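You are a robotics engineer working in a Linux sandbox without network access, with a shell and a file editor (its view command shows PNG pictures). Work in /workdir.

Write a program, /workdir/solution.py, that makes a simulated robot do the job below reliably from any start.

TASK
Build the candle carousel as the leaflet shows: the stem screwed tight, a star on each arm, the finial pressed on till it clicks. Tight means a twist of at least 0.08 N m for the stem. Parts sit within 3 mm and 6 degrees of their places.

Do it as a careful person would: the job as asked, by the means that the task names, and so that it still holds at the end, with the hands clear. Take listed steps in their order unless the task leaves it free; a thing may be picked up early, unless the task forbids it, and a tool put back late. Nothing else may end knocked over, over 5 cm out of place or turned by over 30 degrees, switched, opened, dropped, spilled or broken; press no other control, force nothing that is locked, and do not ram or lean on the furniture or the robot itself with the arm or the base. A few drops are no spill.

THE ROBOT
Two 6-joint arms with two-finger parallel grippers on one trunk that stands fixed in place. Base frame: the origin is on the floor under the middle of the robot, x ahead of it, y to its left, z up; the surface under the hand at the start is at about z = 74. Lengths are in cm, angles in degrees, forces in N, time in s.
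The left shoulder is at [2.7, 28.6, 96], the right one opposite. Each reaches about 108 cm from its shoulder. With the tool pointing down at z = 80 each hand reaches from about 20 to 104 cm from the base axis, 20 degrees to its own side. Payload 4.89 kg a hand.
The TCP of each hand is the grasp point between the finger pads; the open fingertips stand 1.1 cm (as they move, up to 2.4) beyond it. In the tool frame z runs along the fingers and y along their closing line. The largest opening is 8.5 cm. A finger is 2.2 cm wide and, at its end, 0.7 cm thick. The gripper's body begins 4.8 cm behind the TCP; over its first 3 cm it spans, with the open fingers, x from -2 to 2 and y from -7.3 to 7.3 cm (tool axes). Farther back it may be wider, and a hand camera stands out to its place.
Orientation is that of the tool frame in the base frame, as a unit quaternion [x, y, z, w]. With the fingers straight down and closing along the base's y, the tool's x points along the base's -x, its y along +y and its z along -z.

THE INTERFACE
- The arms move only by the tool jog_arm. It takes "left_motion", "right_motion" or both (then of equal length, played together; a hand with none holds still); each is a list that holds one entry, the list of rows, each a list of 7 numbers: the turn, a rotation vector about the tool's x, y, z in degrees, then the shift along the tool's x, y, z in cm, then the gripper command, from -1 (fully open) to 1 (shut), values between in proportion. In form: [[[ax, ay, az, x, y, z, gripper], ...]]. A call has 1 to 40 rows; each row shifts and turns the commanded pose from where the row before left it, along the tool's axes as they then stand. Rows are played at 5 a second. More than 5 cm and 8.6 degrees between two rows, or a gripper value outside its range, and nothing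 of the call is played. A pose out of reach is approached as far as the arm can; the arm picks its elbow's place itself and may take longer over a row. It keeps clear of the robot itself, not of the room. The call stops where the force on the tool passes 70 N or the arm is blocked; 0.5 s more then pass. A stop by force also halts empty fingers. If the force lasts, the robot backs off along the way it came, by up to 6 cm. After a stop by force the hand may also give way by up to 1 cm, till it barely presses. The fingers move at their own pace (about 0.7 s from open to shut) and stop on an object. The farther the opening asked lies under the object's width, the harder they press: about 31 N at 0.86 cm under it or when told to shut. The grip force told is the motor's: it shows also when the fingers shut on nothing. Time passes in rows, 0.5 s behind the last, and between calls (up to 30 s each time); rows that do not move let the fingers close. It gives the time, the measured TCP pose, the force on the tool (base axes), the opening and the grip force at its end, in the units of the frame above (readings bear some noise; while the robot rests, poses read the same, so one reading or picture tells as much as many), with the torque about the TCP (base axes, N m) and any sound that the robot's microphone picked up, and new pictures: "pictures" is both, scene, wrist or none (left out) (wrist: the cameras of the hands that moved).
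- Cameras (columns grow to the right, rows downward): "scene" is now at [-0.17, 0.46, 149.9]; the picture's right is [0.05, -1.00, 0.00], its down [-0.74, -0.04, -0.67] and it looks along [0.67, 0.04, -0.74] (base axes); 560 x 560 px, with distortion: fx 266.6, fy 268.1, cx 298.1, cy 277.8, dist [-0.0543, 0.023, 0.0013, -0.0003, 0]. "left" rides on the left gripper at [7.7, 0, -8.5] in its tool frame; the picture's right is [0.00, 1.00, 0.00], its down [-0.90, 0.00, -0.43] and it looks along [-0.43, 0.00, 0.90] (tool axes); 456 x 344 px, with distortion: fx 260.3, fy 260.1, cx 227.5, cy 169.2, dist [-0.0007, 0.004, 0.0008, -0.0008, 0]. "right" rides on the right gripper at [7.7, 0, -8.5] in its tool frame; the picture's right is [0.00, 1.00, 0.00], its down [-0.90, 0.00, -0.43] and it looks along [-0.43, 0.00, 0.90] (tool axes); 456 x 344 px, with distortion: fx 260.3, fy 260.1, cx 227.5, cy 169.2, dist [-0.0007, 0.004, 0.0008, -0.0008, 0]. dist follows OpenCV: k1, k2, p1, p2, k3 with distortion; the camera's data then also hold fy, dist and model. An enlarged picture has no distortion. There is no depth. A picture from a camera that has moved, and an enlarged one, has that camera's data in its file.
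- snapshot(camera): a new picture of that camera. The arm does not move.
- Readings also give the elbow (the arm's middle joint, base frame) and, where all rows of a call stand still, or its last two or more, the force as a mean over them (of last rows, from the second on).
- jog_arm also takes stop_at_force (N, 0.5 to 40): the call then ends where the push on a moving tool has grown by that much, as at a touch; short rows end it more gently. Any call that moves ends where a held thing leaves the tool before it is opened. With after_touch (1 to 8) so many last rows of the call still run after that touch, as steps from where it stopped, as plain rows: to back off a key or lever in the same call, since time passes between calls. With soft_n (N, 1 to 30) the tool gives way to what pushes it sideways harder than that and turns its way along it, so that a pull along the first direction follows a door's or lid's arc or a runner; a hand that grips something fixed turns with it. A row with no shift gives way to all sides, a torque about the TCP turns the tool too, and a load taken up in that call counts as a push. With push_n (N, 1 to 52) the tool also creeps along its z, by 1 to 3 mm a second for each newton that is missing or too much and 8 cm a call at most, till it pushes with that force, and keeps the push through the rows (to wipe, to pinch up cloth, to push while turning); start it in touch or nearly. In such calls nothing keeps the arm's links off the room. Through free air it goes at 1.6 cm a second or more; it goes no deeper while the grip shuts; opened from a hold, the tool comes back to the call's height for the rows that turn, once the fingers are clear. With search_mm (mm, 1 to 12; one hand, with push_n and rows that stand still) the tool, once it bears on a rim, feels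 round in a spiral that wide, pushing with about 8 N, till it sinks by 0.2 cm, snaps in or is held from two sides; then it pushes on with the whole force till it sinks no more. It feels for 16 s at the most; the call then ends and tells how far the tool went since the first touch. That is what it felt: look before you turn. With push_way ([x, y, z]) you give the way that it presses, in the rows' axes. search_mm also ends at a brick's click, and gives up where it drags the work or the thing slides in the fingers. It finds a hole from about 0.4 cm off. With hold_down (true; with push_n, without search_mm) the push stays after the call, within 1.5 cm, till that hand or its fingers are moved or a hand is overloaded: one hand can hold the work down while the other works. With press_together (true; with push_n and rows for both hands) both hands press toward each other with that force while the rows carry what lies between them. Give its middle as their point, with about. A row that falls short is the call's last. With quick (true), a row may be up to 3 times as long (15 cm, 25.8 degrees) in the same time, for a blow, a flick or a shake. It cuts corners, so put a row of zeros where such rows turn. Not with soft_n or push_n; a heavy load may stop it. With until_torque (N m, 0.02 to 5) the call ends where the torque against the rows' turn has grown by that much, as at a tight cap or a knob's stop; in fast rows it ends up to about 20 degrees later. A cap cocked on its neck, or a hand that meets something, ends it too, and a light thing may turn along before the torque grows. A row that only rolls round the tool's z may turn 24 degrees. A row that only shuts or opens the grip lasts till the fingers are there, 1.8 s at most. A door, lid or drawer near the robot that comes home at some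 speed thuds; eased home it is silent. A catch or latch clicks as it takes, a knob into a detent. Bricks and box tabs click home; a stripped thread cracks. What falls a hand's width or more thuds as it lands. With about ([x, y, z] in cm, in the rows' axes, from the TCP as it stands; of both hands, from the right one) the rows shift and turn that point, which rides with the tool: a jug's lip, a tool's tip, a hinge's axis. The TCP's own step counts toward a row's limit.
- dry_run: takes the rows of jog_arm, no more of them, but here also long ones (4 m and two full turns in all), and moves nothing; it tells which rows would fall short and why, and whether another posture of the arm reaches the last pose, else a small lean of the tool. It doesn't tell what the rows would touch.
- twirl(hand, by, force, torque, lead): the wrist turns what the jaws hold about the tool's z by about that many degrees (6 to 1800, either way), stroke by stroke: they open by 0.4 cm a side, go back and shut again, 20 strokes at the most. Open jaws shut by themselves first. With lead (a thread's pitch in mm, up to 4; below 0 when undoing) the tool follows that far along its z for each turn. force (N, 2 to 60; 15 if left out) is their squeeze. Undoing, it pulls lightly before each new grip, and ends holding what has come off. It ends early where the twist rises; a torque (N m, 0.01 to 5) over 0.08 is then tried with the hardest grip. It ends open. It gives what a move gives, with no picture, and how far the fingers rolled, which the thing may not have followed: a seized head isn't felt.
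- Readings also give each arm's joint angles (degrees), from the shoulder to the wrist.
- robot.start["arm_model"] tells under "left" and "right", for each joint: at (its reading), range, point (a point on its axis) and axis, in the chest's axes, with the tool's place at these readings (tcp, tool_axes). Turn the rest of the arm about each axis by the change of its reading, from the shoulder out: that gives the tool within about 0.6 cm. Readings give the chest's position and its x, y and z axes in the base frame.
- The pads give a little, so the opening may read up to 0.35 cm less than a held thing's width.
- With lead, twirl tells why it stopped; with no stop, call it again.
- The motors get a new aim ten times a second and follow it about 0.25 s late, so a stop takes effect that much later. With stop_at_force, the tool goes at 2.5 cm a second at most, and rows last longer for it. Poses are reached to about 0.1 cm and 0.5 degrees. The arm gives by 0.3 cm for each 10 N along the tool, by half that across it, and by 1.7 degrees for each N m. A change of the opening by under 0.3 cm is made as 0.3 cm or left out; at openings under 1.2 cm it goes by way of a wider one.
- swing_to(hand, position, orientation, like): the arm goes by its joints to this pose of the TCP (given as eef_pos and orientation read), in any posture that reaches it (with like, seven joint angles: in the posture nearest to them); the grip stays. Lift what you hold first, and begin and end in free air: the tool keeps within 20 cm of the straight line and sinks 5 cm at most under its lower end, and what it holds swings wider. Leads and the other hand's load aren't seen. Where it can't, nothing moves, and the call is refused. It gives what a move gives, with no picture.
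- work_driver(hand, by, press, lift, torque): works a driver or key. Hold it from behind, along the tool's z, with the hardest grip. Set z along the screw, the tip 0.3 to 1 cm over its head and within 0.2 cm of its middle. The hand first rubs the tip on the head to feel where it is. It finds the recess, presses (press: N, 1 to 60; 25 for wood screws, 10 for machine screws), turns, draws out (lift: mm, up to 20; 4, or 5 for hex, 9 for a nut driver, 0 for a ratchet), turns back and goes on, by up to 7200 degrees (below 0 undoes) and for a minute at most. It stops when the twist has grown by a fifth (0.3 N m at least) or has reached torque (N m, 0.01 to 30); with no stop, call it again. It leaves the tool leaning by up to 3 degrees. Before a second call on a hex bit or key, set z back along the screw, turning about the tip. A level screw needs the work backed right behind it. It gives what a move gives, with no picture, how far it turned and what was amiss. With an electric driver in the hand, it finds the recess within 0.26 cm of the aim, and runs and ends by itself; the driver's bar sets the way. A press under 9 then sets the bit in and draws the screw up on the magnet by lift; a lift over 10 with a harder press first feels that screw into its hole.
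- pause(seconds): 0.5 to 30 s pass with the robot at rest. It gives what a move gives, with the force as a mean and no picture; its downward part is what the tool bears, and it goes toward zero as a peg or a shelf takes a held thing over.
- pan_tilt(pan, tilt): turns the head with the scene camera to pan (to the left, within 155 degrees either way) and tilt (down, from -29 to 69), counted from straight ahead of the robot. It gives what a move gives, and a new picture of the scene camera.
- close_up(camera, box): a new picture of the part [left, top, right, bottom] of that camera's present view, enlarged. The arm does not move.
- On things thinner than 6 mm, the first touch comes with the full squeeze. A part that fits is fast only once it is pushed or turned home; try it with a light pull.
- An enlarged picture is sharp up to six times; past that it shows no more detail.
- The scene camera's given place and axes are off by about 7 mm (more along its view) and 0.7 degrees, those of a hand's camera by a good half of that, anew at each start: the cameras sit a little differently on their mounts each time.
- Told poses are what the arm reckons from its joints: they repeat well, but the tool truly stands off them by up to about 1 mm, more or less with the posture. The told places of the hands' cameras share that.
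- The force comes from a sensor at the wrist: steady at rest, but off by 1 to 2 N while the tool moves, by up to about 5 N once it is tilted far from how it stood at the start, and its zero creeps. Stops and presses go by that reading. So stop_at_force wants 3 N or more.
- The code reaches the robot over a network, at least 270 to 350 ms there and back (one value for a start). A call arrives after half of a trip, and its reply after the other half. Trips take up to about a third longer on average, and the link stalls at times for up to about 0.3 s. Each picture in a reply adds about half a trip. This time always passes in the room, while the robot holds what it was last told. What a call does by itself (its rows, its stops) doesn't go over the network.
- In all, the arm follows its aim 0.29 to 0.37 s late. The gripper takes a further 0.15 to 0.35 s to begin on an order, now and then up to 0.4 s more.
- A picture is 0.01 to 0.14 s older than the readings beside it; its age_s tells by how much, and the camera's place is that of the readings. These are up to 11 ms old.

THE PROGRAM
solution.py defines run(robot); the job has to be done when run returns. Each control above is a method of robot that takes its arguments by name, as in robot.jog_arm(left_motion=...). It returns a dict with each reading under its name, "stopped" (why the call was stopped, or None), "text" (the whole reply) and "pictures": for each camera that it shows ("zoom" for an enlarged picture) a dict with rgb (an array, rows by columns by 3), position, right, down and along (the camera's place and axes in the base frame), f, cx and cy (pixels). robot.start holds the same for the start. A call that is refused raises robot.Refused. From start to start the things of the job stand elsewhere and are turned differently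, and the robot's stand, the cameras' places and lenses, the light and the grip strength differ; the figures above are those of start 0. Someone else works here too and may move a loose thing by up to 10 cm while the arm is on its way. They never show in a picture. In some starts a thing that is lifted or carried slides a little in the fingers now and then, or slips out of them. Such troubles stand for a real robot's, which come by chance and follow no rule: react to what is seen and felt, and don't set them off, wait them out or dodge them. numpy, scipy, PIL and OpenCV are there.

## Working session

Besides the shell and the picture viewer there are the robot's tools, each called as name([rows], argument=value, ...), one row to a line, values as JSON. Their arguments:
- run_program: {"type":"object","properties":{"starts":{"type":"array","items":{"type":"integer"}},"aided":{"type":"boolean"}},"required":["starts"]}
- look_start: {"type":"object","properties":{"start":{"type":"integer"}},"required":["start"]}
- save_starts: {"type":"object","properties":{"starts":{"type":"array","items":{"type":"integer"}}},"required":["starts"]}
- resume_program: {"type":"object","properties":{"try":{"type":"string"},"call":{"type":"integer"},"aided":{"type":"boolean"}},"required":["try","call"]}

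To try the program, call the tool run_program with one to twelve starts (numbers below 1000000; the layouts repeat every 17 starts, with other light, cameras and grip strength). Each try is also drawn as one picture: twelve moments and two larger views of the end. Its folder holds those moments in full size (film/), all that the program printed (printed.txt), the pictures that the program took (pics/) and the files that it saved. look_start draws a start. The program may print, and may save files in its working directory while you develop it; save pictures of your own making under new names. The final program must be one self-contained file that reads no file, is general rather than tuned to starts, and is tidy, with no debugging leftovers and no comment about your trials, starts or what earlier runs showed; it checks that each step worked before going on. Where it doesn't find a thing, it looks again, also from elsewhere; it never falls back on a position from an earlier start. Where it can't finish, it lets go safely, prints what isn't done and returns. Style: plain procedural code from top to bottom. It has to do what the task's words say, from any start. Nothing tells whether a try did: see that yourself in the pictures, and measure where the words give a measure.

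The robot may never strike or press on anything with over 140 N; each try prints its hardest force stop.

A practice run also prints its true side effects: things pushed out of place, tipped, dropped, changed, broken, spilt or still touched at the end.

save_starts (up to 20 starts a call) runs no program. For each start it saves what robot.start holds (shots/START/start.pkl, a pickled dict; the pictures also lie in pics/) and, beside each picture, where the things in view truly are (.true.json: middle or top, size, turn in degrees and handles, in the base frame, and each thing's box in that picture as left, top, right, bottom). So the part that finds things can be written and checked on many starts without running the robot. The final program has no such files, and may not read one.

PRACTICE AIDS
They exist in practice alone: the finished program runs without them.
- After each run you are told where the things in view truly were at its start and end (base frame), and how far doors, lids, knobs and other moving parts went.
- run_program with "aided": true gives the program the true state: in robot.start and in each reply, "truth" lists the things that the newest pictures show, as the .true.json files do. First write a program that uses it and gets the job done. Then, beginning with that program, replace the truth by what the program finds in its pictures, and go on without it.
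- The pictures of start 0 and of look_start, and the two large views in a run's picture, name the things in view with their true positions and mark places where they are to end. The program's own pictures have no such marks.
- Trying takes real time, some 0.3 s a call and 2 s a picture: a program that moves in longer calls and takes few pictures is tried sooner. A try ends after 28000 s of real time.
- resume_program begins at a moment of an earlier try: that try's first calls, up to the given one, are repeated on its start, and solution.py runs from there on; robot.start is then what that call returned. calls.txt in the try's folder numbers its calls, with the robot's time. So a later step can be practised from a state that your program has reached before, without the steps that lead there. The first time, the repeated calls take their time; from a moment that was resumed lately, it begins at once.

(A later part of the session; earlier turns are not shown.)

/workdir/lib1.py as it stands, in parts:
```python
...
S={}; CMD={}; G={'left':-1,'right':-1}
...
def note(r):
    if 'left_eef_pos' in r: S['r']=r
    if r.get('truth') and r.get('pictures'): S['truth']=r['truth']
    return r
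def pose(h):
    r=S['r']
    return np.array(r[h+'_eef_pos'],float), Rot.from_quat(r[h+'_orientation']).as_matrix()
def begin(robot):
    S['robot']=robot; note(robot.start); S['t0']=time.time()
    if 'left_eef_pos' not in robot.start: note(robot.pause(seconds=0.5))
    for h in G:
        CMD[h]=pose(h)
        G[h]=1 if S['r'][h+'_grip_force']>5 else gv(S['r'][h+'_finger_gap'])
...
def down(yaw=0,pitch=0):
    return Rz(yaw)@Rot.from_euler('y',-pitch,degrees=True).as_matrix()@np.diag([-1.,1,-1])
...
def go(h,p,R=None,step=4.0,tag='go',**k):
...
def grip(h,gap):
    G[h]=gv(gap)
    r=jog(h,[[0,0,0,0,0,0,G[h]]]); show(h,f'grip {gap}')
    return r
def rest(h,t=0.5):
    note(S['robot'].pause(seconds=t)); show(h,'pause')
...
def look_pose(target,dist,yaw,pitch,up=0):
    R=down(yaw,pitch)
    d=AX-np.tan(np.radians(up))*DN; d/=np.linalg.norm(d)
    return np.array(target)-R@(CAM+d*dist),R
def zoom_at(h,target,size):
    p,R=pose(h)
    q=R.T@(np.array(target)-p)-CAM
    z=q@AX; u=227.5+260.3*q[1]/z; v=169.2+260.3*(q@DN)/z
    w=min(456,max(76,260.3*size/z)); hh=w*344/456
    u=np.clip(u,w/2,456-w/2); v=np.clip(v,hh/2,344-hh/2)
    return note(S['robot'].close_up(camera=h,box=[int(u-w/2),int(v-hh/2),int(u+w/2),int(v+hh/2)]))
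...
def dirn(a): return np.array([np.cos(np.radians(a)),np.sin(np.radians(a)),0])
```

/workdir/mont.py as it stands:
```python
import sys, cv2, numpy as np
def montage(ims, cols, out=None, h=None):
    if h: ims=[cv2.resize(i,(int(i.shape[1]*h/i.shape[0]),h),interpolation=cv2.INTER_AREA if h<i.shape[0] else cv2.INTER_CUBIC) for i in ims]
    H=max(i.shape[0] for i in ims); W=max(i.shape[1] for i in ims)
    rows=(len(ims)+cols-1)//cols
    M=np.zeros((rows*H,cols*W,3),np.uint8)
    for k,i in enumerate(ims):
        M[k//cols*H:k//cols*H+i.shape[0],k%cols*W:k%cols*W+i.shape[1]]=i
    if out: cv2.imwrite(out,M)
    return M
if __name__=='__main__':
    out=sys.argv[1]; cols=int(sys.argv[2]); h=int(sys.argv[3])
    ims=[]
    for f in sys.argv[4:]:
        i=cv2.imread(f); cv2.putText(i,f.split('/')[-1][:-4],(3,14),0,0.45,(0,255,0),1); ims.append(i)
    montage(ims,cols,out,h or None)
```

View /workdir/v/a.png

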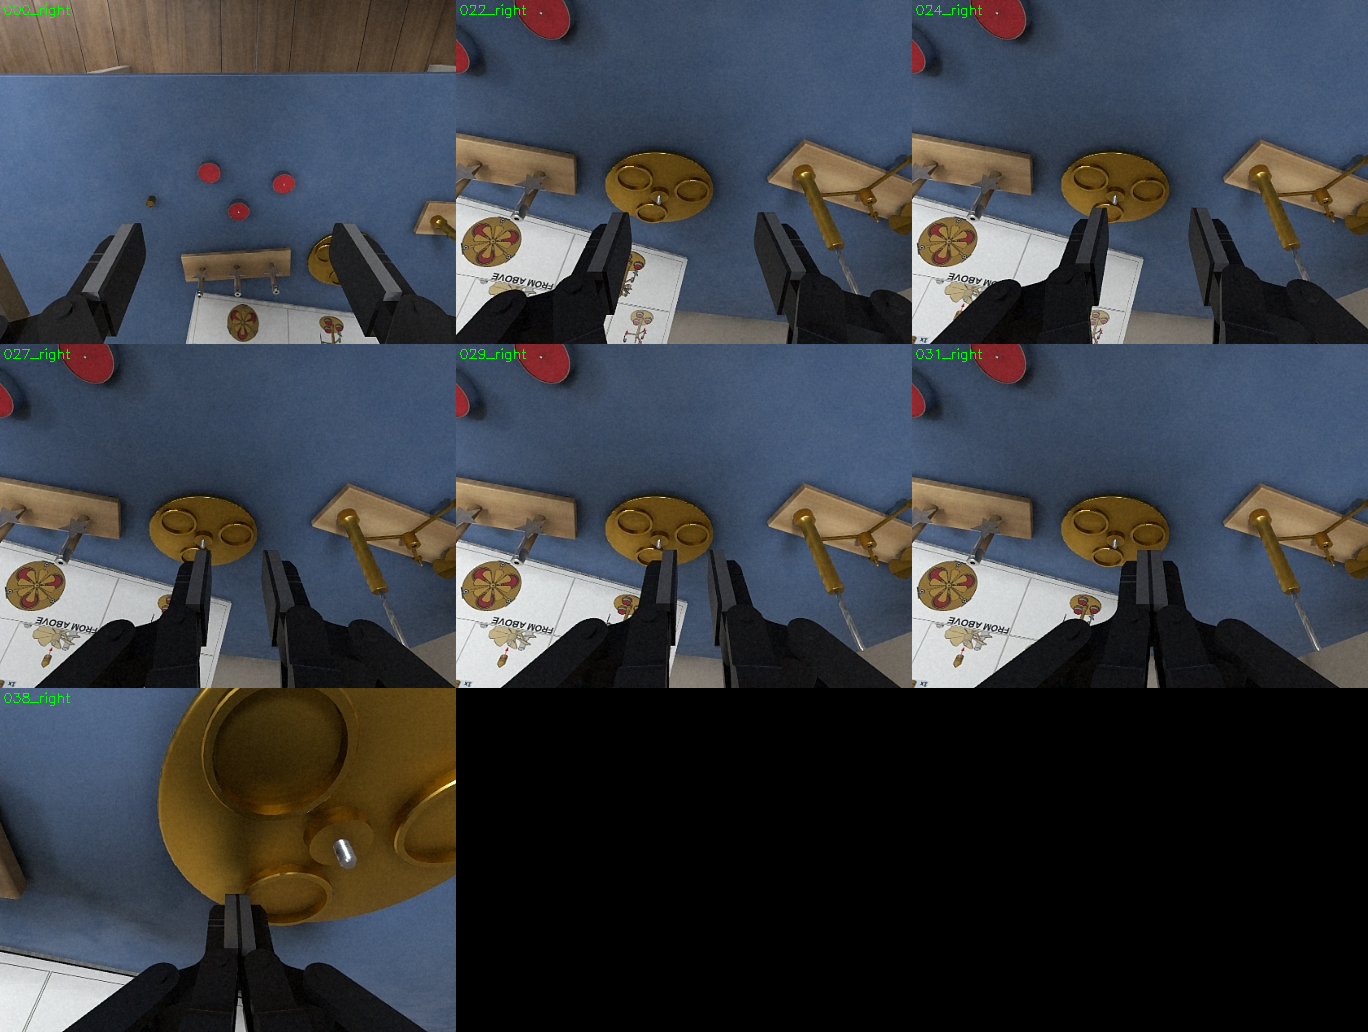

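```bash
cd /workdir; cat lib1.py > solution.py; cat >> solution.py <<'EOF'
REC=[]
def rec(h,r,tag):
    p=r['pictures']; p=p.get('zoom') or p[h]
    q=S['r']
    REC.append(dict(tag=tag,hand=h,pic=p,pos=q[h+'_eef_pos'],quat=q[h+'_orientation'],gap=q[h+'_finger_gap'],J=q[h+'_joint angles'],truth=r.get('truth')))
def view(h,t,dist,yaw,pitch,zs,tag,up=5,safe=96):
    p,R=look_pose(t,dist,yaw,pitch,up)
    q,_=pose(h)
    if safe:
        if q[2]<safe: go(h,[q[0],q[1],safe])
        go(h,[p[0],p[1],max(p[2],safe)],R)
    go(h,p,R); rest(h)
    for z,s in zs: rec(h,zoom_at(h,z,s),tag)
def fingers(h):
    rb=S['robot']
    grip(h,8.5); rest(h)
    rec(h,note(rb.close_up(camera=h,box=[60,205,170,315])),'f')
    rec(h,note(rb.close_up(camera=h,box=[286,205,396,315])),'f')
    for g in (6,4,2.5,1.2):
        grip(h,g); rest(h); w=g*22+50
        rec(h,note(rb.close_up(camera=h,box=[228-w/2,190,228+w/2,300])),'f')
    grip(h,0); rest(h)
    rec(h,note(rb.close_up(camera=h,box=[180,190,276,286])),'f')
    grip(h,8.5)
def run(robot):
    begin(robot)
    T={n:[np.array(t['centre']) for t in S['truth'] if n in t['name']] for n in ('base','tea','crown','fan','stem','finial','star charm')}
    go('left',[60,35,100],down(0,20))
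    go('right',[60,-30,95],down(0,20))
    fingers('left'); fingers('right')
    h='right'; c=T['tea'][0]+[0,0,0.7]
    for d,y,p in [(20,0,0),(20,70,5),(20,140,5),(20,-70,5),(20,-140,5),(32,0,-20),(21,0,35),(21,70,30)]:
        view(h,c,d,y,p,[(c,8)],'tea',safe=0 if (y,p)!=(0,0) else 96)
    c=T['base'][0]
    for d,y,p in [(22,0,20),(22,40,15),(22,-20,35)]:
        view(h,c,d,y,p,[(c,19),(c+[0,0,.5],6),(c+4.5*dirn(121),7)],'base',safe=92)
    c=T['star charm'][1]
    for d,y,p in [(20,0,25),(20,45,25),(22,-45,35)]:
        view(h,c,d,y,p,[(c,9),(c+[0,0,2],5)],'star',safe=92)
    c=T['finial'][0]
    for d,y,p in [(18,0,10),(18,70,30)]:
        view(h,c,d,y,p,[(c,5)],'finial',safe=92)
    go('right',[60,-35,100],down(0,20))
    h='left'; c=T['crown'][0]+[1.6,0,0]
    for d,y,p in [(24,0,5),(24,-50,20),(24,30,35)]:
        view(h,c,d,y,p,[(c,17),(c+[0,0,.4],5),(c+6.4*dirn(177),5),(T['fan'][0],13),(T['fan'][0]+[0,0,.6],5)],'crown',safe=98)
    c=T['stem'][0]
    for d,y,p in [(26,-40,25),(26,20,35)]:
        view(h,c,d,y,p,[(c+[0,0,-6.2],6),(c+[0,0,5],7)],'stem',safe=100)
    go(h,[70,20,104],down(0,0))
    c=T['tea'][0]+[0,0,0.7]
    for d,y,p in [(26,-60,10),(26,-110,10),(26,0,10),(26,50,0),(26,-60,35)]:
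        view(h,c,d,y,p,[(c,8)],'tea',safe=0 if (y,p)!=(-60,10) else 100)
    pickle.dump(REC,open('rec.pkl','wb'))
EOF
```

```text
(no output)
```

run_program(starts=[0], aided=true)

```text
start 0: the program ran to its end; ended at 228 s after 173 calls; force stops 0; side effects: none; picture: runs/012_start0/film.png
truly, at the start (base frame, cm): carousel base middle [92.1, -2.8, 75.3], turned -89.0 degrees; red tea light middle [74.1, -16.7, 74.7], turned 152.0 degrees; red tea light middle [79.8, -24.3, 74.7], turned -152.0 degrees; red tea light middle [72.0, -29.3, 74.7], turned 176.0 degrees; three-armed crown middle [80.8, 22.2, 76.1], turned -93.0 degrees; star charm middle [92.9, -17.5, 78.9], turned -175.0 degrees; star charm middle [93.5, -24.5, 78.9], turned -175.0 degrees; star charm middle [94.0, -31.5, 78.9], turned -175.0 degrees; fan wheel middle [83.1, 34.1, 76.4], turned -93.0 degrees; stem middle [81.9, 12.2, 82.7], turned 177.0 degrees; finial middle [78.0, -40.1, 75.3], turned 167.0 degrees; peg board middle [82.5, 23.1, 75.4], turned -93.0 degrees
truly, at the end (base frame, cm): carousel base middle [92.1, -2.8, 75.3], turned -89.0 degrees; red tea light middle [74.1, -16.7, 74.7], turned 152.0 degrees; red tea light middle [79.8, -24.3, 74.7], turned -152.0 degrees; red tea light middle [72.0, -29.3, 74.7], turned 176.0 degrees; three-armed crown middle [80.8, 22.2, 76.1], turned -93.0 degrees; star charm middle [92.9, -17.5, 78.9], turned -175.0 degrees; star charm middle [93.5, -24.5, 78.9], turned -175.0 degrees; star charm middle [94.0, -31.5, 78.9], turned -175.0 degrees; fan wheel middle [83.1, 34.1, 76.4], turned -93.0 degrees; stem middle [81.9, 12.2, 82.7], turned 177.0 degrees; finial middle [78.0, -40.1, 75.3], turned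 167.0 degrees; star stand middle [93.7, -24.5, 77.6], turned -85.0 degrees; peg board middle [82.5, 23.1, 75.4], turned -93.0 degrees
 0.01] gap 8.51 g0.1  
      err [-0.26 -0.13  0.06] [  -0.38   -0.26 -104.73] J [8.3, 39.6, 0.0, 78.7, 116.7, 85.6, -107.0]
pause    t75.9 r p[73.99 -16.71 85.73] F[0.06 -0.26 0.18] T[0.04 -0.01 0.01] gap 8.51 g0.1  
go       t79.1 r p[73.48 -18.43 91.05] F[-0.2 0.2 -0.3] T[-0.01 -0.02 0.0] gap 8.51 g0.0  ['right hand out of reach, approached as far as the arm can: row 9 (row 9: joint 6 at its end (1 is at the shoulder); short by 0.3 cm and 3.0 degrees)']
      err [-4.69 -1.73 -5.73] [ -20.29   12.44 -175.22] J [5.7, 31.3, 0.0, 87.4, 126.1, 82.1, -175.5]
pause    t80.5 r p[73.49 -18.43 91.03] F[-0.13 0.21 -0.34] T[-0.01 -0.02 0.0] gap 8.51 g0.1  
pause    t87.9 r p[67.97 -16.7 84.79] F[0.87 0.91 0.03] T[-0.16 0.09 -0.07] gap 8.51 g0.0  
pause    t92.5 r p[72.22 -21.61 85.25] F[0.2 0.73 1.49] T[-0.22 0.08 0.0] gap 8.51 g0.1  
pause    t99.8 r p[87.95 -2.79 86.64] F[-0.1 0.7 0.29] T[-0.1 -0.01 -0.01] gap 8.51 g0.0  
pause    t107.5 r p[89.63 -4.79 87.04] F[-0.12 -0.17 0.72] T[0.02 -0.01 0.03] gap 8.51 g0.1  
pause    t115.6 r p[85.57 -0.41 85.25] F[-0.01 0.88 0.07] T[-0.13 -0.01 -0.05] gap 8.51 g0.1  
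pause    t123.3 r p[89.74 -24.47 88.48] F[0.0 0.79 0.16] T[-0.14 0.03 -0.02] gap 8.51 g0.0  
pause    t130.2 r p[90.87 -27.11 88.43] F[-0.18 0.66 0.67] T[-0.15 0.01 -0.01] gap 8.51 g0.1  
pause    t138.2 r p[88.55 -19.57 88.89] F[0.68 0.2 -0.52] T[-0.08 0.07 -0.05] gap 8.51 g0.1  
pause    t145.9 r p[77.91 -40.08 83.79] F[0.05 0.26 -0.01] T[-0.04 -0.01 0.01] gap 8.51 g0.1  
pause    t153.9 r p[76.95 -42.86 83.19] F[0.0 0.46 0.79] T[-0.15 0.01 0.0] gap 8.51 g0.0  
pause    t162.4 l p[80.48 22.16 89.94] F[0.75 -0.28 0.23] T[0.02 0.09 0.0] gap 8.51 g0.1  
pause    t171.8 l p[78.9 26.33 88.94] F[0.41 0.3 -0.01] T[-0.07 0.06 -0.01] gap 8.51 g0.1  
pause    t181.8 l p[74.95 17.89 87.15] F[1.08 -1.35 2.35] T[0.1 0.32 0.14] gap 8.51 g0.1  
pause    t191.3 l p[75.79 17.31 96.48] F[0.03 -0.23 0.19] T[0.0 0.0 0.02] gap 8.51 g0.1  
pause    t198.7 l p[72.3 8.75 94.87] F[0.64 -1.01 2.46] T[0.06 0.3 0.09] gap 8.51 g0.1  
pause    t207.8 l p[72.07 -13.14 90.79] F[0.44 0.28 -0.23] T[-0.07 0.06 -0.01] gap 8.51 g0.1  
pause    t212.0 l p[75.5 -12.8 90.75] F[0.46 0.39 -0.91] T[-0.1 0.08 -0.02] gap 8.51 g0.1  
pause    t217.6 l p[70.05 -16.64 90.79] F[0.11 -0.6 0.55] T[0.1 0.03 0.0] gap 8.51 g0.0  
pause    t221.8 l p[73.2 -17.72 91.28] F[0.06 0.11 -0.08] T[-0.01 0.05 0.0] gap 8.51 g0.0  
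pause    t227.6 l p[69.04 -7.77 87.63] F[-0.4 1.04 0.04] T[-0.1 -0.05 0.0] gap 8.51 g0.1
```

```bash
cd /workdir; ls runs/012_start0 | head; cp runs/012_start0/rec.pkl rec12.pkl 2>/dev/null || find . -name rec.pkl; python3 - <<'EOF'
import pickle,cv2,numpy as np
from mont import montage
from scipy.spatial.transform import Rotation as Rot
REC=pickle.load(open('rec12.pkl','rb'))
for i,r in enumerate(REC):
    p=r['pic'];R=Rot.from_quat(r['quat']).as_matrix()
    if i%5==0: print(i,r['tag'],r['hand'],p['rgb'].shape,p['f'],p['cx'],p['cy'],(R.T@(p['position']-r['pos'])).round(2),(R.T@p['along']).round(4),(R.T@p['right']).round(4),r['gap'])
ims=[cv2.convertScaleAbs(r['pic']['rgb'][:,:,::-1],alpha=1.6) for r in REC[:14]]
montage([ims[i] for i in (0,1,3,5,6,7,8,13)],4,'v/a.png',330)
EOF
```

```text
calls.txt
film
film.png
pics
printed.txt
rec.pkl
solution.py
0 f left (347, 456, 3) 820.9 581.9 -112.6 [ 7.72  0.02 -8.48] [-4.291e-01  4.000e-04  9.033e-01] [-9.e-04  1.e+00 -9.e-04] 8.51
5 f left (347, 456, 3) 820.9 226.2 -65.7 [ 7.72  0.02 -8.48] [-4.291e-01  5.000e-04  9.033e-01] [-9.e-04  1.e+00 -1.e-03] 1.23
10 f right (347, 456, 3) 820.9 226.2 -65.7 [ 7.62 -0.06 -8.45] [-0.4285 -0.002   0.9036] [-0.0018  1.      0.0014] 4.05
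15 tea right (347, 456, 3) 1129.4 232.2 276.4 [ 7.74 -0.1  -8.47] [-0.4298 -0.001   0.903 ] [-1.2e-03  1.0e+00  6.0e-04] 8.51
20 tea right (347, 456, 3) 1198.8 227.7 282.7 [ 7.59 -0.07 -8.43] [-4.280e-01  6.000e-04  9.038e-01] [ 4.e-04  1.e+00 -5.e-04] 8.51
25 base right (347, 456, 3) 527.4 231.6 220.6 [ 7.68 -0.09 -8.48] [-4.307e-01  8.000e-04  9.025e-01] [ 7.e-04  1.e+00 -5.e-04] 8.51
30 base right (347, 456, 3) 1232.2 45.3 418.7 [ 7.59 -0.03 -8.46] [-0.4281 -0.0012  0.9038] [-1.3e-03  1.0e+00  7.0e-04] 8.51
35 star right (347, 456, 3) 1108.9 232.1 272.5 [ 7.57  0.   -8.43] [-0.4305 -0.0015  0.9026] [0.001 1.    0.002] 8.51
40 crown left (347, 456, 3) 1561.3 230.8 297.7 [ 7.75  0.03 -8.43] [-4.289e-01 -7.000e-04  9.034e-01] [-8.e-04  1.e+00  4.e-04] 8.51
45 crown left (347, 456, 3) 1561.3 230.8 291.7 [ 7.76 -0.04 -8.45] [-0.4292 -0.0018  0.9032] [-8.0e-04  1.0e+00  1.6e-03] 8.51
50 crown left (347, 456, 3) 1561.3 230.8 291.7 [ 7.76  0.05 -8.47] [-4.295e-01 -7.000e-04  9.031e-01] [-5.0000e-04  1.0001e+00  5.0000e-04] 8.51
55 stem left (347, 456, 3) 1480.1 230.7 69.2 [ 7.74 -0.05 -8.46] [-4.300e-01  6.000e-04  9.028e-01] [ 2.000e-04  9.999e-01 -6.000e-04] 8.51
60 tea left (347, 456, 3) 1482.2 230.7 305.6 [ 7.77  0.02 -8.43] [-0.4303 -0.0015  0.9026] [-7.0e-04  1.0e+00  1.2e-03] 8.51
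```

View /workdir/v/a.png

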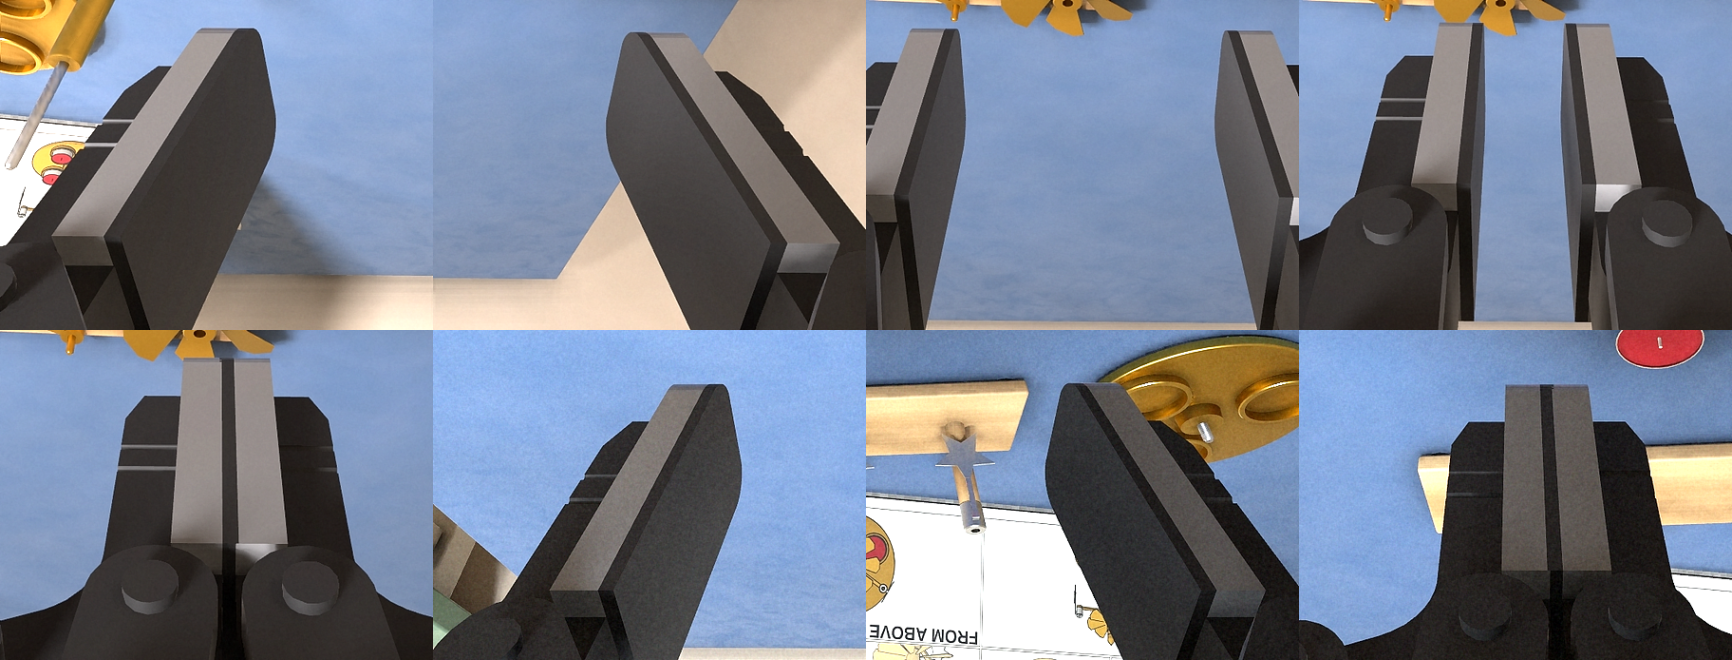

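```bash
cd /workdir; python3 - <<'EOF'
import pickle,cv2,numpy as np
from scipy.spatial.transform import Rotation as Rot
REC=pickle.load(open('rec12.pkl','rb'))
last=None
ax=np.array([-0.4295,0,0.9031]);M0=np.array([[0,1,0],[-ax[2],0,ax[0]],ax])
for i,r in enumerate(REC):
    p=r['pic'];R=Rot.from_quat(r['quat']).as_matrix()
    M=np.array([p['right'],p['down'],p['along']])
    Rc=M.T@M0
    d=p['position']-r['pos']-Rc@[7.68,0,-8.46]
    s=f"{r['hand']} {r['pos']} {d.round(2)} {Rot.from_matrix(Rc@R.T).as_rotvec(degrees=True).round(2)} {r['J']}"
    if s!=last: print(i,s)
    last=s
EOF
```

```text
0 left [59.99, 34.96, 99.95] [-0.05  0.02 -0.  ] [ 0.07  0.03 -0.03] [-8.1, 0.9, 0.0, 118.3, 138.9, 87.3, -7.4]
2 left [59.99, 34.96, 99.96] [-0.05  0.02 -0.01] [ 0.07  0.03 -0.03] [-8.1, 0.9, 0.0, 118.3, 138.9, 87.3, -7.4]
3 left [59.99, 34.96, 99.95] [-0.05  0.02 -0.  ] [ 0.07  0.03 -0.03] [-8.1, 0.9, 0.0, 118.3, 138.9, 87.3, -7.4]
5 left [59.99, 34.96, 99.95] [-0.05  0.02 -0.  ] [ 0.07  0.02 -0.03] [-8.1, 0.9, 0.0, 118.3, 138.9, 87.3, -7.4]
6 left [59.99, 34.96, 99.95] [-0.05  0.02 -0.  ] [ 0.07  0.03 -0.03] [-8.1, 0.9, 0.0, 118.3, 138.9, 87.3, -7.4]
7 right [60.0, -29.94, 95.04] [ 0.05 -0.08  0.  ] [-0.04  0.06 -0.13] [-1.6, 6.5, 0.0, 121.0, 147.6, 89.6, -1.6]
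14 right [74.79, -16.65, 85.66] [ 0.1  -0.08  0.05] [-0.01  0.05  0.  ] [9.7, 40.3, 0.0, 77.9, 118.3, 90.0, 9.9]
15 right [74.03, -16.84, 85.7] [ 0.09 -0.09  0.  ] [ 0.01 -0.03 -0.07] [8.2, 38.1, 0.0, 82.6, 123.1, 85.6, -61.8]
16 right [74.21, -16.81, 85.74] [ 0.08 -0.07  0.  ] [ 0.04  0.02 -0.07] [8.3, 40.6, 0.0, 76.4, 113.7, 86.2, -131.7]
17 right [74.15, -16.53, 85.7] [ 0.06 -0.05  0.02] [-0.04  0.17 -0.11] [9.9, 41.8, 0.0, 73.8, 110.6, 89.9, -175.1]
18 right [73.99, -16.71, 85.73] [ 0.08 -0.08  0.05] [-0.05  0.07 -0.07] [8.3, 39.6, 0.0, 78.6, 116.6, 85.6, -107.0]
19 right [73.49, -18.43, 91.03] [ 0.03 -0.05  0.03] [-0.05  0.17 -0.  ] [5.7, 31.3, 0.0, 87.4, 126.1, 82.1, -175.4]
20 right [67.97, -16.7, 84.79] [ 0.09 -0.06  0.01] [0.01 0.09 0.03] [13.5, 32.7, 0.0, 114.1, 181.1, 97.8, 11.3]
21 right [72.22, -21.61, 85.25] [ 0.09 -0.09  0.04] [ 0.05 -0.03  0.06] [-4.2, 32.9, 0.0, 100.9, 142.7, 61.0, -71.7]
22 right [87.95, -2.79, 86.64] [ 0.1  -0.08  0.05] [ 0.02  0.09 -0.13] [18.7, 57.4, 0.0, 51.6, 128.2, 96.1, 17.8]
23 right [87.95, -2.79, 86.64] [ 0.1  -0.08  0.04] [ 0.02  0.1  -0.13] [18.7, 57.4, 0.0, 51.6, 128.2, 96.1, 17.8]
24 right [87.95, -2.79, 86.64] [ 0.1  -0.08  0.03] [ 0.02  0.1  -0.13] [18.7, 57.4, 0.0, 51.6, 128.2, 96.1, 17.8]
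25 right [89.63, -4.79, 87.04] [ 0.05 -0.06  0.03] [ 0.06 -0.05  0.05] [13.7, 59.6, 0.0, 44.3, 117.5, 83.1, -25.4]
26 right [89.63, -4.79, 87.04] [ 0.05 -0.06  0.03] [ 0.07 -0.04  0.05] [13.7, 59.6, 0.0, 44.3, 117.5, 83.1, -25.4]
27 right [89.63, -4.79, 87.04] [ 0.05 -0.06  0.02] [ 0.06 -0.05  0.05] [13.7, 59.6, 0.0, 44.3, 117.5, 83.1, -25.4]
28 right [85.57, -0.41, 85.25] [ 0.05 -0.07  0.03] [ 0.04  0.08 -0.08] [25.4, 58.1, 0.0, 59.1, 143.6, 114.2, 39.6]
31 right [89.74, -24.47, 88.48] [ 0.05 -0.09  0.02] [ 0.02 -0.05 -0.14] [3.2, 46.7, 0.0, 72.2, 144.0, 91.3, 3.1]
32 right [89.74, -24.47, 88.48] [ 0.06 -0.09  0.01] [ 0.02 -0.05 -0.13] [3.2, 46.7, 0.0, 72.2, 144.0, 91.3, 3.1]
33 right [90.87, -27.11, 88.43] [ 0.06 -0.1   0.05] [ 0.02  0.04 -0.  ] [-4.3, 48.4, 0.0, 67.0, 132.6, 71.3, -46.1]
35 right [88.55, -19.57, 88.89] [ 0.07 -0.08  0.05] [-0.14  0.05 -0.02] [14.2, 52.1, 0.0, 63.2, 135.2, 119.4, 53.6]
37 right [77.91, -40.08, 83.79] [ 0.06 -0.08 -0.  ] [-0.01  0.   -0.07] [-9.8, 37.0, 0.0, 90.9, 137.8, 88.2, -9.5]
38 right [76.95, -42.86, 83.19] [ 0.09 -0.05  0.03] [ 0.04  0.   -0.05] [-21.8, 38.5, 0.0, 91.1, 128.2, 59.8, -92.2]
39 left [80.48, 22.16, 89.94] [-0.07  0.02 -0.04] [-0.01  0.04 -0.04] [5.1, 40.7, 0.0, 71.7, 117.2, 90.5, 5.2]
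40 left [80.48, 22.16, 89.94] [-0.07  0.02 -0.04] [-0.02  0.04 -0.04] [5.1, 40.7, 0.0, 71.7, 117.2, 90.5, 5.2]
44 left [78.9, 26.33, 88.94] [-0.09  0.02 -0.04] [-0.03  0.06 -0.08] [-3.5, 34.8, 0.0, 88.2, 135.1, 74.1, -51.9]
45 left [78.9, 26.33, 88.94] [-0.09  0.02 -0.04] [-0.03  0.06 -0.07] [-3.5, 34.8, 0.0, 88.2, 135.1, 74.1, -51.9]
46 left [78.9, 26.33, 88.94] [-0.09  0.02 -0.04] [-0.03  0.07 -0.07] [-3.5, 34.8, 0.0, 88.2, 135.1, 74.1, -51.9]
49 left [74.95, 17.89, 87.15] [-0.08  0.   -0.03] [-0.01 -0.01 -0.04] [16.7, 37.7, 0.0, 95.7, 159.0, 114.8, 40.9]
50 left [74.95, 17.89, 87.15] [-0.08  0.   -0.04] [-0.01 -0.   -0.04] [16.7, 37.7, 0.0, 95.7, 159.0, 114.8, 40.9]
54 left [75.79, 17.31, 96.48] [-0.07  0.   -0.02] [ 0.   -0.05  0.02] [4.4, 27.3, 0.0, 91.4, 139.2, 75.8, -32.8]
55 left [75.79, 17.31, 96.48] [-0.07  0.   -0.02] [-0.   -0.05  0.02] [4.4, 27.3, 0.0, 91.4, 139.2, 75.8, -32.8]
56 left [72.3, 8.75, 94.87] [-0.07  0.01 -0.02] [-0.01  0.01 -0.08] [23.7, 32.1, 0.0, 91.8, 150.6, 113.4, 38.0]
57 left [72.3, 8.75, 94.87] [-0.07  0.01 -0.02] [-0.01  0.02 -0.08] [23.7, 32.1, 0.0, 91.8, 150.6, 113.4, 38.0]
58 left [72.07, -13.14, 90.79] [-0.08  0.02  0.01] [ 0.    0.02 -0.07] [29.4, 51.3, 0.0, 52.6, 112.3, 84.8, -30.2]
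59 left [75.5, -12.8, 90.75] [-0.07  0.    0.01] [-0.06  0.08 -0.02] [26.8, 60.8, 0.0, 32.6, 94.7, 80.1, -83.2]
60 left [70.05, -16.64, 90.79] [-0.08  0.   -0.04] [-0.06 -0.05 -0.05] [35.1, 54.0, 0.0, 47.4, 109.5, 95.5, 34.6]
61 left [73.2, -17.72, 91.28] [-0.06  0.   -0.03] [-0.    0.04 -0.08] [33.0, 70.7, 0.0, 11.4, 81.9, 89.6, 83.0]
62 left [69.04, -7.77, 87.63] [-0.1   0.01 -0.04] [-0.01 -0.03 -0.04] [22.4, 40.9, 0.0, 89.8, 159.7, 69.3, -32.1]
```

```bash
cd /workdir; mkdir -p src; cat > src/geom.py <<'EOF'
import cv2
import numpy as np
from scipy.spatial.transform import Rotation

# ---------------------------------------------------------------- geometry

UP = np.array([0.0, 0.0, 1.0])


def frame(place=(0, 0, 0), axes=None):
    """A pose as a 4 x 4 matrix."""
    pose = np.eye(4)
    pose[:3, 3] = place
    if axes is not None:
        pose[:3, :3] = axes
    return pose


def turn(vector):
    """The rotation matrix of a rotation vector in degrees."""
    return Rotation.from_rotvec(vector, degrees=True).as_matrix()


def upright(place, yaw=0.0):
    return frame(place, turn([0, 0, yaw]))


def shifted(pose, shift):
    return frame(pose[:3, 3] + shift, pose[:3, :3])


def carry(pose, points):
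    return np.asarray(points, float) @ pose[:3, :3].T + pose[:3, 3]


def heading(angle):
    return np.array([np.cos(np.radians(angle)), np.sin(np.radians(angle)), 0.0])


def azimuth(vector):
    return float(np.degrees(np.arctan2(vector[1], vector[0])))


def yaw_of(pose):
    return azimuth(pose[:3, 0])


def tilt_of(pose):
    return float(np.degrees(np.arccos(np.clip(pose[2, 2], -1, 1))))


def wrap(angle, period=360.0):
    return (angle + period / 2) % period - period / 2


def flat_distance(a, b):
    return float(np.hypot(a[0] - b[0], a[1] - b[1]))


EOF
cat > src/edges.py <<'EOF'
# ---------------------------------------------------------------- matching shapes to pictures


def make_view(picture, camera):
    """A picture with its camera's pose and its colour gradients."""
    rgb = picture["rgb"].astype(np.float32)
    grey = rgb.mean(axis=2)
    planes = np.dstack([grey, 0.7 * (rgb[..., 0] - rgb[..., 2]), 0.7 * (rgb[..., 0] - rgb[..., 1])])
    planes = cv2.GaussianBlur(planes, (0, 0), 1.0)
    scale = 8 * (cv2.GaussianBlur(grey, (0, 0), 8) + 25)[..., None]
    return {"rgb": rgb, "camera": camera, "f": picture["f"],
            "middle": np.array([picture["cx"], picture["cy"]]),
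            "gx": cv2.Sobel(planes, cv2.CV_32F, 1, 0) / scale,
            "gy": cv2.Sobel(planes, cv2.CV_32F, 0, 1) / scale,
            "masked": np.zeros(grey.shape, np.uint8)}


def project(view, points):
    local = (np.asarray(points, float) - view["camera"][:3, 3]) @ view["camera"][:3, :3]
    return view["middle"] + view["f"] * local[..., :2] / np.maximum(local[..., 2:], 0.5)


def sample(image, pixels):
    pixels = pixels.astype(np.float32)
    return cv2.remap(image, pixels[..., 0], pixels[..., 1], cv2.INTER_LINEAR, borderMode=cv2.BORDER_REPLICATE)


def mask_out(view, points):
    """Keep the matcher off the part of a view that these points enclose."""
    pixels = np.clip(project(view, points), -5000, 5000).astype(np.int32)
    cv2.fillConvexPoly(view["masked"], cv2.convexHull(pixels), 1)


def is_hidden(points, eye, solids):
    """Which points lie behind one of the upright tubes, seen from the eye."""
    if not solids:
        return np.zeros(len(points), bool)
    rays = (eye - points) / np.linalg.norm(eye - points, axis=1, keepdims=True)
    steps = np.concatenate([np.geomspace(0.06, 0.7, 8), np.arange(0.9, 13, 0.3)])
    way = points[:, None] + rays[:, None] * steps[:, None]
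    hidden = np.zeros(len(points), bool)
    for x, y, inner, outer, low, high in solids:
        radius = np.hypot(way[..., 0] - x, way[..., 1] - y)
        hidden |= ((radius >= inner) & (radius < outer - 0.012)
                   & (way[..., 2] > low + 0.012) & (way[..., 2] < high - 0.012)).any(axis=1)
    return hidden


def outline(model, pose, view, spacing=5.0):
    """The visible edges of a model: points in its own frame, their pixels and their normals."""
    eye = carry(np.linalg.inv(pose), view["camera"][:3, 3])
    step = spacing * np.linalg.norm(eye - model["middle"]) / view["f"]
    points, ways, lines = [np.zeros((0, 3))], [np.zeros((0, 3))], list(model["lines"])
    for x, y, z, radius in model["rings"]:
        angles = np.linspace(0, 2 * np.pi, max(8, int(2 * np.pi * radius / step)), endpoint=False)
        cos, sin = np.cos(angles), np.sin(angles)
        points.append(np.column_stack([x + radius * cos, y + radius * sin, z + 0 * cos]))
        ways.append(np.column_stack([-sin, cos, 0 * cos]))
    for x, y, z0, r0, z1, r1 in model["walls"]:
        cosine = (r0 + (r1 - r0) * (eye[2] - z0) / (z1 - z0)) / max(flat_distance(eye, (x, y)), 1e-6)
        if abs(cosine) < 1:
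            for side in (-1, 1):
                out = heading(azimuth(eye - [x, y, 0]) + side * np.degrees(np.arccos(cosine)))
                lines.append((r0 * out + [x, y, z0], r1 * out + [x, y, z1]))
    for start, end in lines:
        along = np.subtract(end, start)
        count = max(1, int(np.linalg.norm(along) / step))
        points.append(start + np.outer((np.arange(count) + 0.5) / count, along))
        ways.append(np.tile(along / np.linalg.norm(along), (count, 1)))
    points, ways = np.vstack(points), np.vstack(ways)
    pixels = project(view, carry(pose, points))
    tangents = project(view, carry(pose, points + 0.01 * ways)) - pixels
    normals = tangents[:, ::-1] * [-1, 1] / (np.linalg.norm(tangents, axis=1, keepdims=True) + 1e-9)
    height, width = view["masked"].shape
    keep = ((pixels > 3) & (pixels < [width - 4, height - 4])).all(axis=1)
    keep[keep] = view["masked"][pixels[keep, 1].astype(int), pixels[keep, 0].astype(int)] == 0
    keep[keep] = ~is_hidden(points[keep], eye, model["solids"])
    return points[keep], pixels[keep], normals[keep]


def edge_strength(gx, gy, nx, ny):
    """How clearly the colour changes along a normal and not across it."""
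    along = np.linalg.norm(gx * nx + gy * ny, axis=-1)
    across = np.linalg.norm(gy * nx - gx * ny, axis=-1)
    return along, np.maximum(along - across - 0.004, 0)


def nearest_edges(view, pixels, normals, reach):
    """For each outline point the offset along its normal to the likeliest edge, and its weight."""
    offsets = np.arange(-2.5 * reach - 1, 2.5 * reach + 1.01, 0.5)
    spots = pixels[:, None] + normals[:, None] * offsets[:, None]
    tangents = (normals[:, ::-1] * [1, -1])[:, None]
    gx, gy = (sum(sample(view[key], spots + k * tangents) for k in (-1.5, 0, 1.5)) / 3 for key in ("gx", "gy"))
    along, clear = edge_strength(gx, gy, normals[:, :1, None], normals[:, 1:, None])
    before, here, after = along[:, :-2], along[:, 1:-1], along[:, 2:]
    weights = ((here >= before) & (here > after)) * (clear / (clear + 0.02))[:, 1:-1]
    fine = offsets[1:-1] + 0.25 * (after - before) / np.maximum(2 * here - before - after, 1e-9)
    best = np.argmax(weights * np.exp(-0.5 * (offsets[1:-1] / reach) ** 2), axis=1)
    rows = np.arange(len(pixels))
    return np.clip(fine[rows, best], -20, 20), weights[rows, best]


def support(model, pose, view):
    """The share of a model's outline that a view bears out, from 0 to 1."""
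    _, pixels, normals = outline(model, pose, view)
    if len(pixels) < 15:
        return 0.0
    offsets, weights = nearest_edges(view, pixels, normals, 1.2)
    return float(np.mean(weights * np.exp(-0.5 * (offsets / 1.2) ** 2)))


def refine(pairs, guess, slack, about=(0, 0, 0), reaches=(4, 3, 2, 1.5, 1.2, 1.2), prior=None):
    """Fit one pose to (model, view) pairs.

    slack: how far the pose may be from the prior, in cm along and in degrees about its own axes."""
    prior = guess if prior is None else prior
    pivot, slack = np.array(about, float), np.maximum(np.array(slack, float), 1e-4)

    def pose_of(change):
        axes = turn(change[3:])
        return prior @ frame(change[:3] + pivot - axes @ pivot, axes)

    start = np.linalg.inv(prior) @ guess
    change = np.concatenate([carry(start, pivot) - pivot, Rotation.from_matrix(start[:3, :3]).as_rotvec(degrees=True)])
    for reach in reaches:
        pose = pose_of(change)
        nudged = [pose_of(change + 0.01 * unit) for unit in np.eye(6)]
        slopes, offsets, weights = [np.zeros((0, 6))], [[]], [[]]
        for model, view in pairs:
            points, pixels, normals = outline(model, pose, view)
            if len(points) >= 10:
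                offset, weight = nearest_edges(view, pixels, normals, reach)
                slopes.append(np.column_stack([((project(view, carry(other, points)) - pixels) * normals).sum(axis=1)
                                               for other in nudged]) / 0.01)
                offsets.append(offset)
                weights.append(weight * min(1.0, 100 / len(points)))
        slopes, offsets, weights = np.vstack(slopes), np.concatenate(offsets), np.concatenate(weights)
        step = np.zeros(6)
        for _ in range(6):
            trust = weights / (1 + ((offsets - slopes @ step) / (0.7 * reach)) ** 2) ** 2
            step = np.linalg.solve((slopes.T * trust) @ slopes + np.diag(slack ** -2),
                                   slopes.T @ (trust * offsets) - change / slack ** 2)
        change = change + step
    return pose_of(change)


def slide_to_match(model, poses, view, reach):
    """The best of these poses, each slid across the view by up to reach (cm), at its own depth."""
    camera = view["camera"]
    depth = (carry(poses[0], model["middle"]) - camera[:3, 3]) @ camera[:3, 2]
    span = int(np.clip(reach * view["f"] / depth, 3, 200))
    if "maps" not in view:
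        view["maps"] = []
        for angle in np.arange(12) * np.pi / 12:
            clear = edge_strength(view["gx"], view["gy"], np.cos(angle), np.sin(angle))[1].astype(np.float32)
            strong = cv2.dilate(clear / (clear + 0.025), np.ones((3, 3), np.uint8))
            view["maps"].append(np.pad(strong - 0.6 * cv2.blur(strong, (21, 21)), 200))
    best = (-np.inf, poses[0])
    for pose in poses:
        _, pixels, normals = outline(model, pose, view, 7.0)
        bins = np.round(np.arctan2(normals[:, 1], normals[:, 0]) * 12 / np.pi).astype(int) % 12
        total = np.zeros((2 * span + 1, 2 * span + 1), np.float32)
        for (u, v), k in zip(np.round(pixels).astype(int) + 200, bins):
            total += view["maps"][k][v - span:v + span + 1, u - span:u + span + 1]
        _, score, _, spot = cv2.minMaxLoc(total / (len(pixels) + 10))
        if score > best[0]:
            best = (score, shifted(pose, camera[:3, :2] @ (np.array(spot) - span) * depth / view["f"]))
    return best[1]


EOF
cat > dv.py <<'EOF'
"""dev helpers"""
import pickle,sys
from mont import montage
for f in ('geom','edges'): exec(open(f'/workdir/src/{f}.py').read())
np.set_printoptions(precision=3,suppress=True,linewidth=170)
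AXL=np.array([-0.4295,0,0.9031]);AXL/=np.linalg.norm(AXL)
MOUNT0=frame([7.68,0,-8.46],np.array([[0,1,0],[-AXL[2],0,AXL[0]],AXL]).T)
def told_cam(p):
    M=np.array([p['right'],p['down'],p['along']]).T
    u,_,v=np.linalg.svd(M)
    return frame(p['position'],u@v)
def mk(rings=(),walls=(),lines=(),solids=(),middle=(0,0,0)):
    return dict(rings=list(rings),walls=list(walls),lines=list(lines),solids=list(solids),middle=np.array(middle,float))
def draw(view,items,scale=2,gain=1.3,flip=True,crop=None,spacing=4):
    im=cv2.convertScaleAbs(view['rgb'][:,:,::-1],alpha=gain)
    im=cv2.resize(im,None,fx=scale,fy=scale,interpolation=cv2.INTER_CUBIC)
    for k,(m,T) in enumerate(items):
        _,px,n=outline(m,T,view,spacing)
        for p in px:
            q=((p+0.5)*scale-0.5).round().astype(int)
            im[q[1]:q[1]+(2 if scale>1 else 1),q[0]:q[0]+(2 if scale>1 else 1)]=[(0,255,0),(255,0,255),(255,255,0)][k%3]
    if crop: im=im[crop[1]*scale:crop[3]*scale,crop[0]*scale:crop[2]*scale]
    return im[::-1,::-1].copy() if flip else im
EOF
python3 - <<'EOF'
from dv import *
REC=pickle.load(open('rec12.pkl','rb'))
from scipy.optimize import least_squares
tea=mk(rings=[(0,0,1.5,1.9),(0,0,1.5,1.84)],middle=(0,0,1.5))
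tea=mk(rings=[(0,0,1.5,1.85)],middle=(0,0,1.5))
ims=[]
for i,r in enumerate(REC):
    if r['tag']!='tea': continue
    v=make_view(r['pic'],told_cam(r['pic']))
    T=upright([74.1,-16.7,74])
    T=slide_to_match(tea,[T],v,1.0)
    T=refine([(tea,v)],T,[1,1,1,0,0,0])
    print(i,T[:3,3],support(tea,T,v))
    ims.append(draw(v,[(tea,T)],1))
montage(ims[:3]+ims[6:9],3,'v/a.png')
# when had the base moved in run 006?
import json
for n,uv in (('022',(203,188)),('031',(203,188))):
    p=json.load(open(f'runs/006_start0/pics/{n}_right.json'));C=told_cam(p)
    d=C[:3,:3]@[(uv[0]-p['cx'])/p['f'],(uv[1]-p['cy'])/p['f'],1]
    print(C[:3,3]+d*(74.9-C[2,3])/d[2])
EOF
```

```text
14 [ 74.515 -16.232  74.201] 0.9024005344018663
15 [ 73.878 -16.292  74.224] 0.8992036697098224
16 [ 73.686 -16.869  74.224] 0.9175965122954153
17 [ 73.961 -17.19   74.188] 0.9444293785119988
18 [ 73.671 -16.663  74.24 ] 0.9054293300474011
19 [ 73.936 -17.193  74.034] 0.9260214689571733
20 [ 74.198 -16.222  74.463] 0.7971720506684393
21 [ 73.858 -16.321  74.333] 0.9128093579695195
58 [ 74.033 -16.294  74.37 ] 0.9015268667557313
59 [ 74.314 -16.44   74.36 ] 0.9183766140345399
60 [ 73.696 -16.446  74.32 ] 0.9011545754143978
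61 [ 73.704 -16.72   74.372] 0.8912691403819538
62 [ 73.965 -16.174  74.188] 0.8727708928421765
[91.524 -2.566 74.9  ]
[91.524 -2.566 74.9  ]
```

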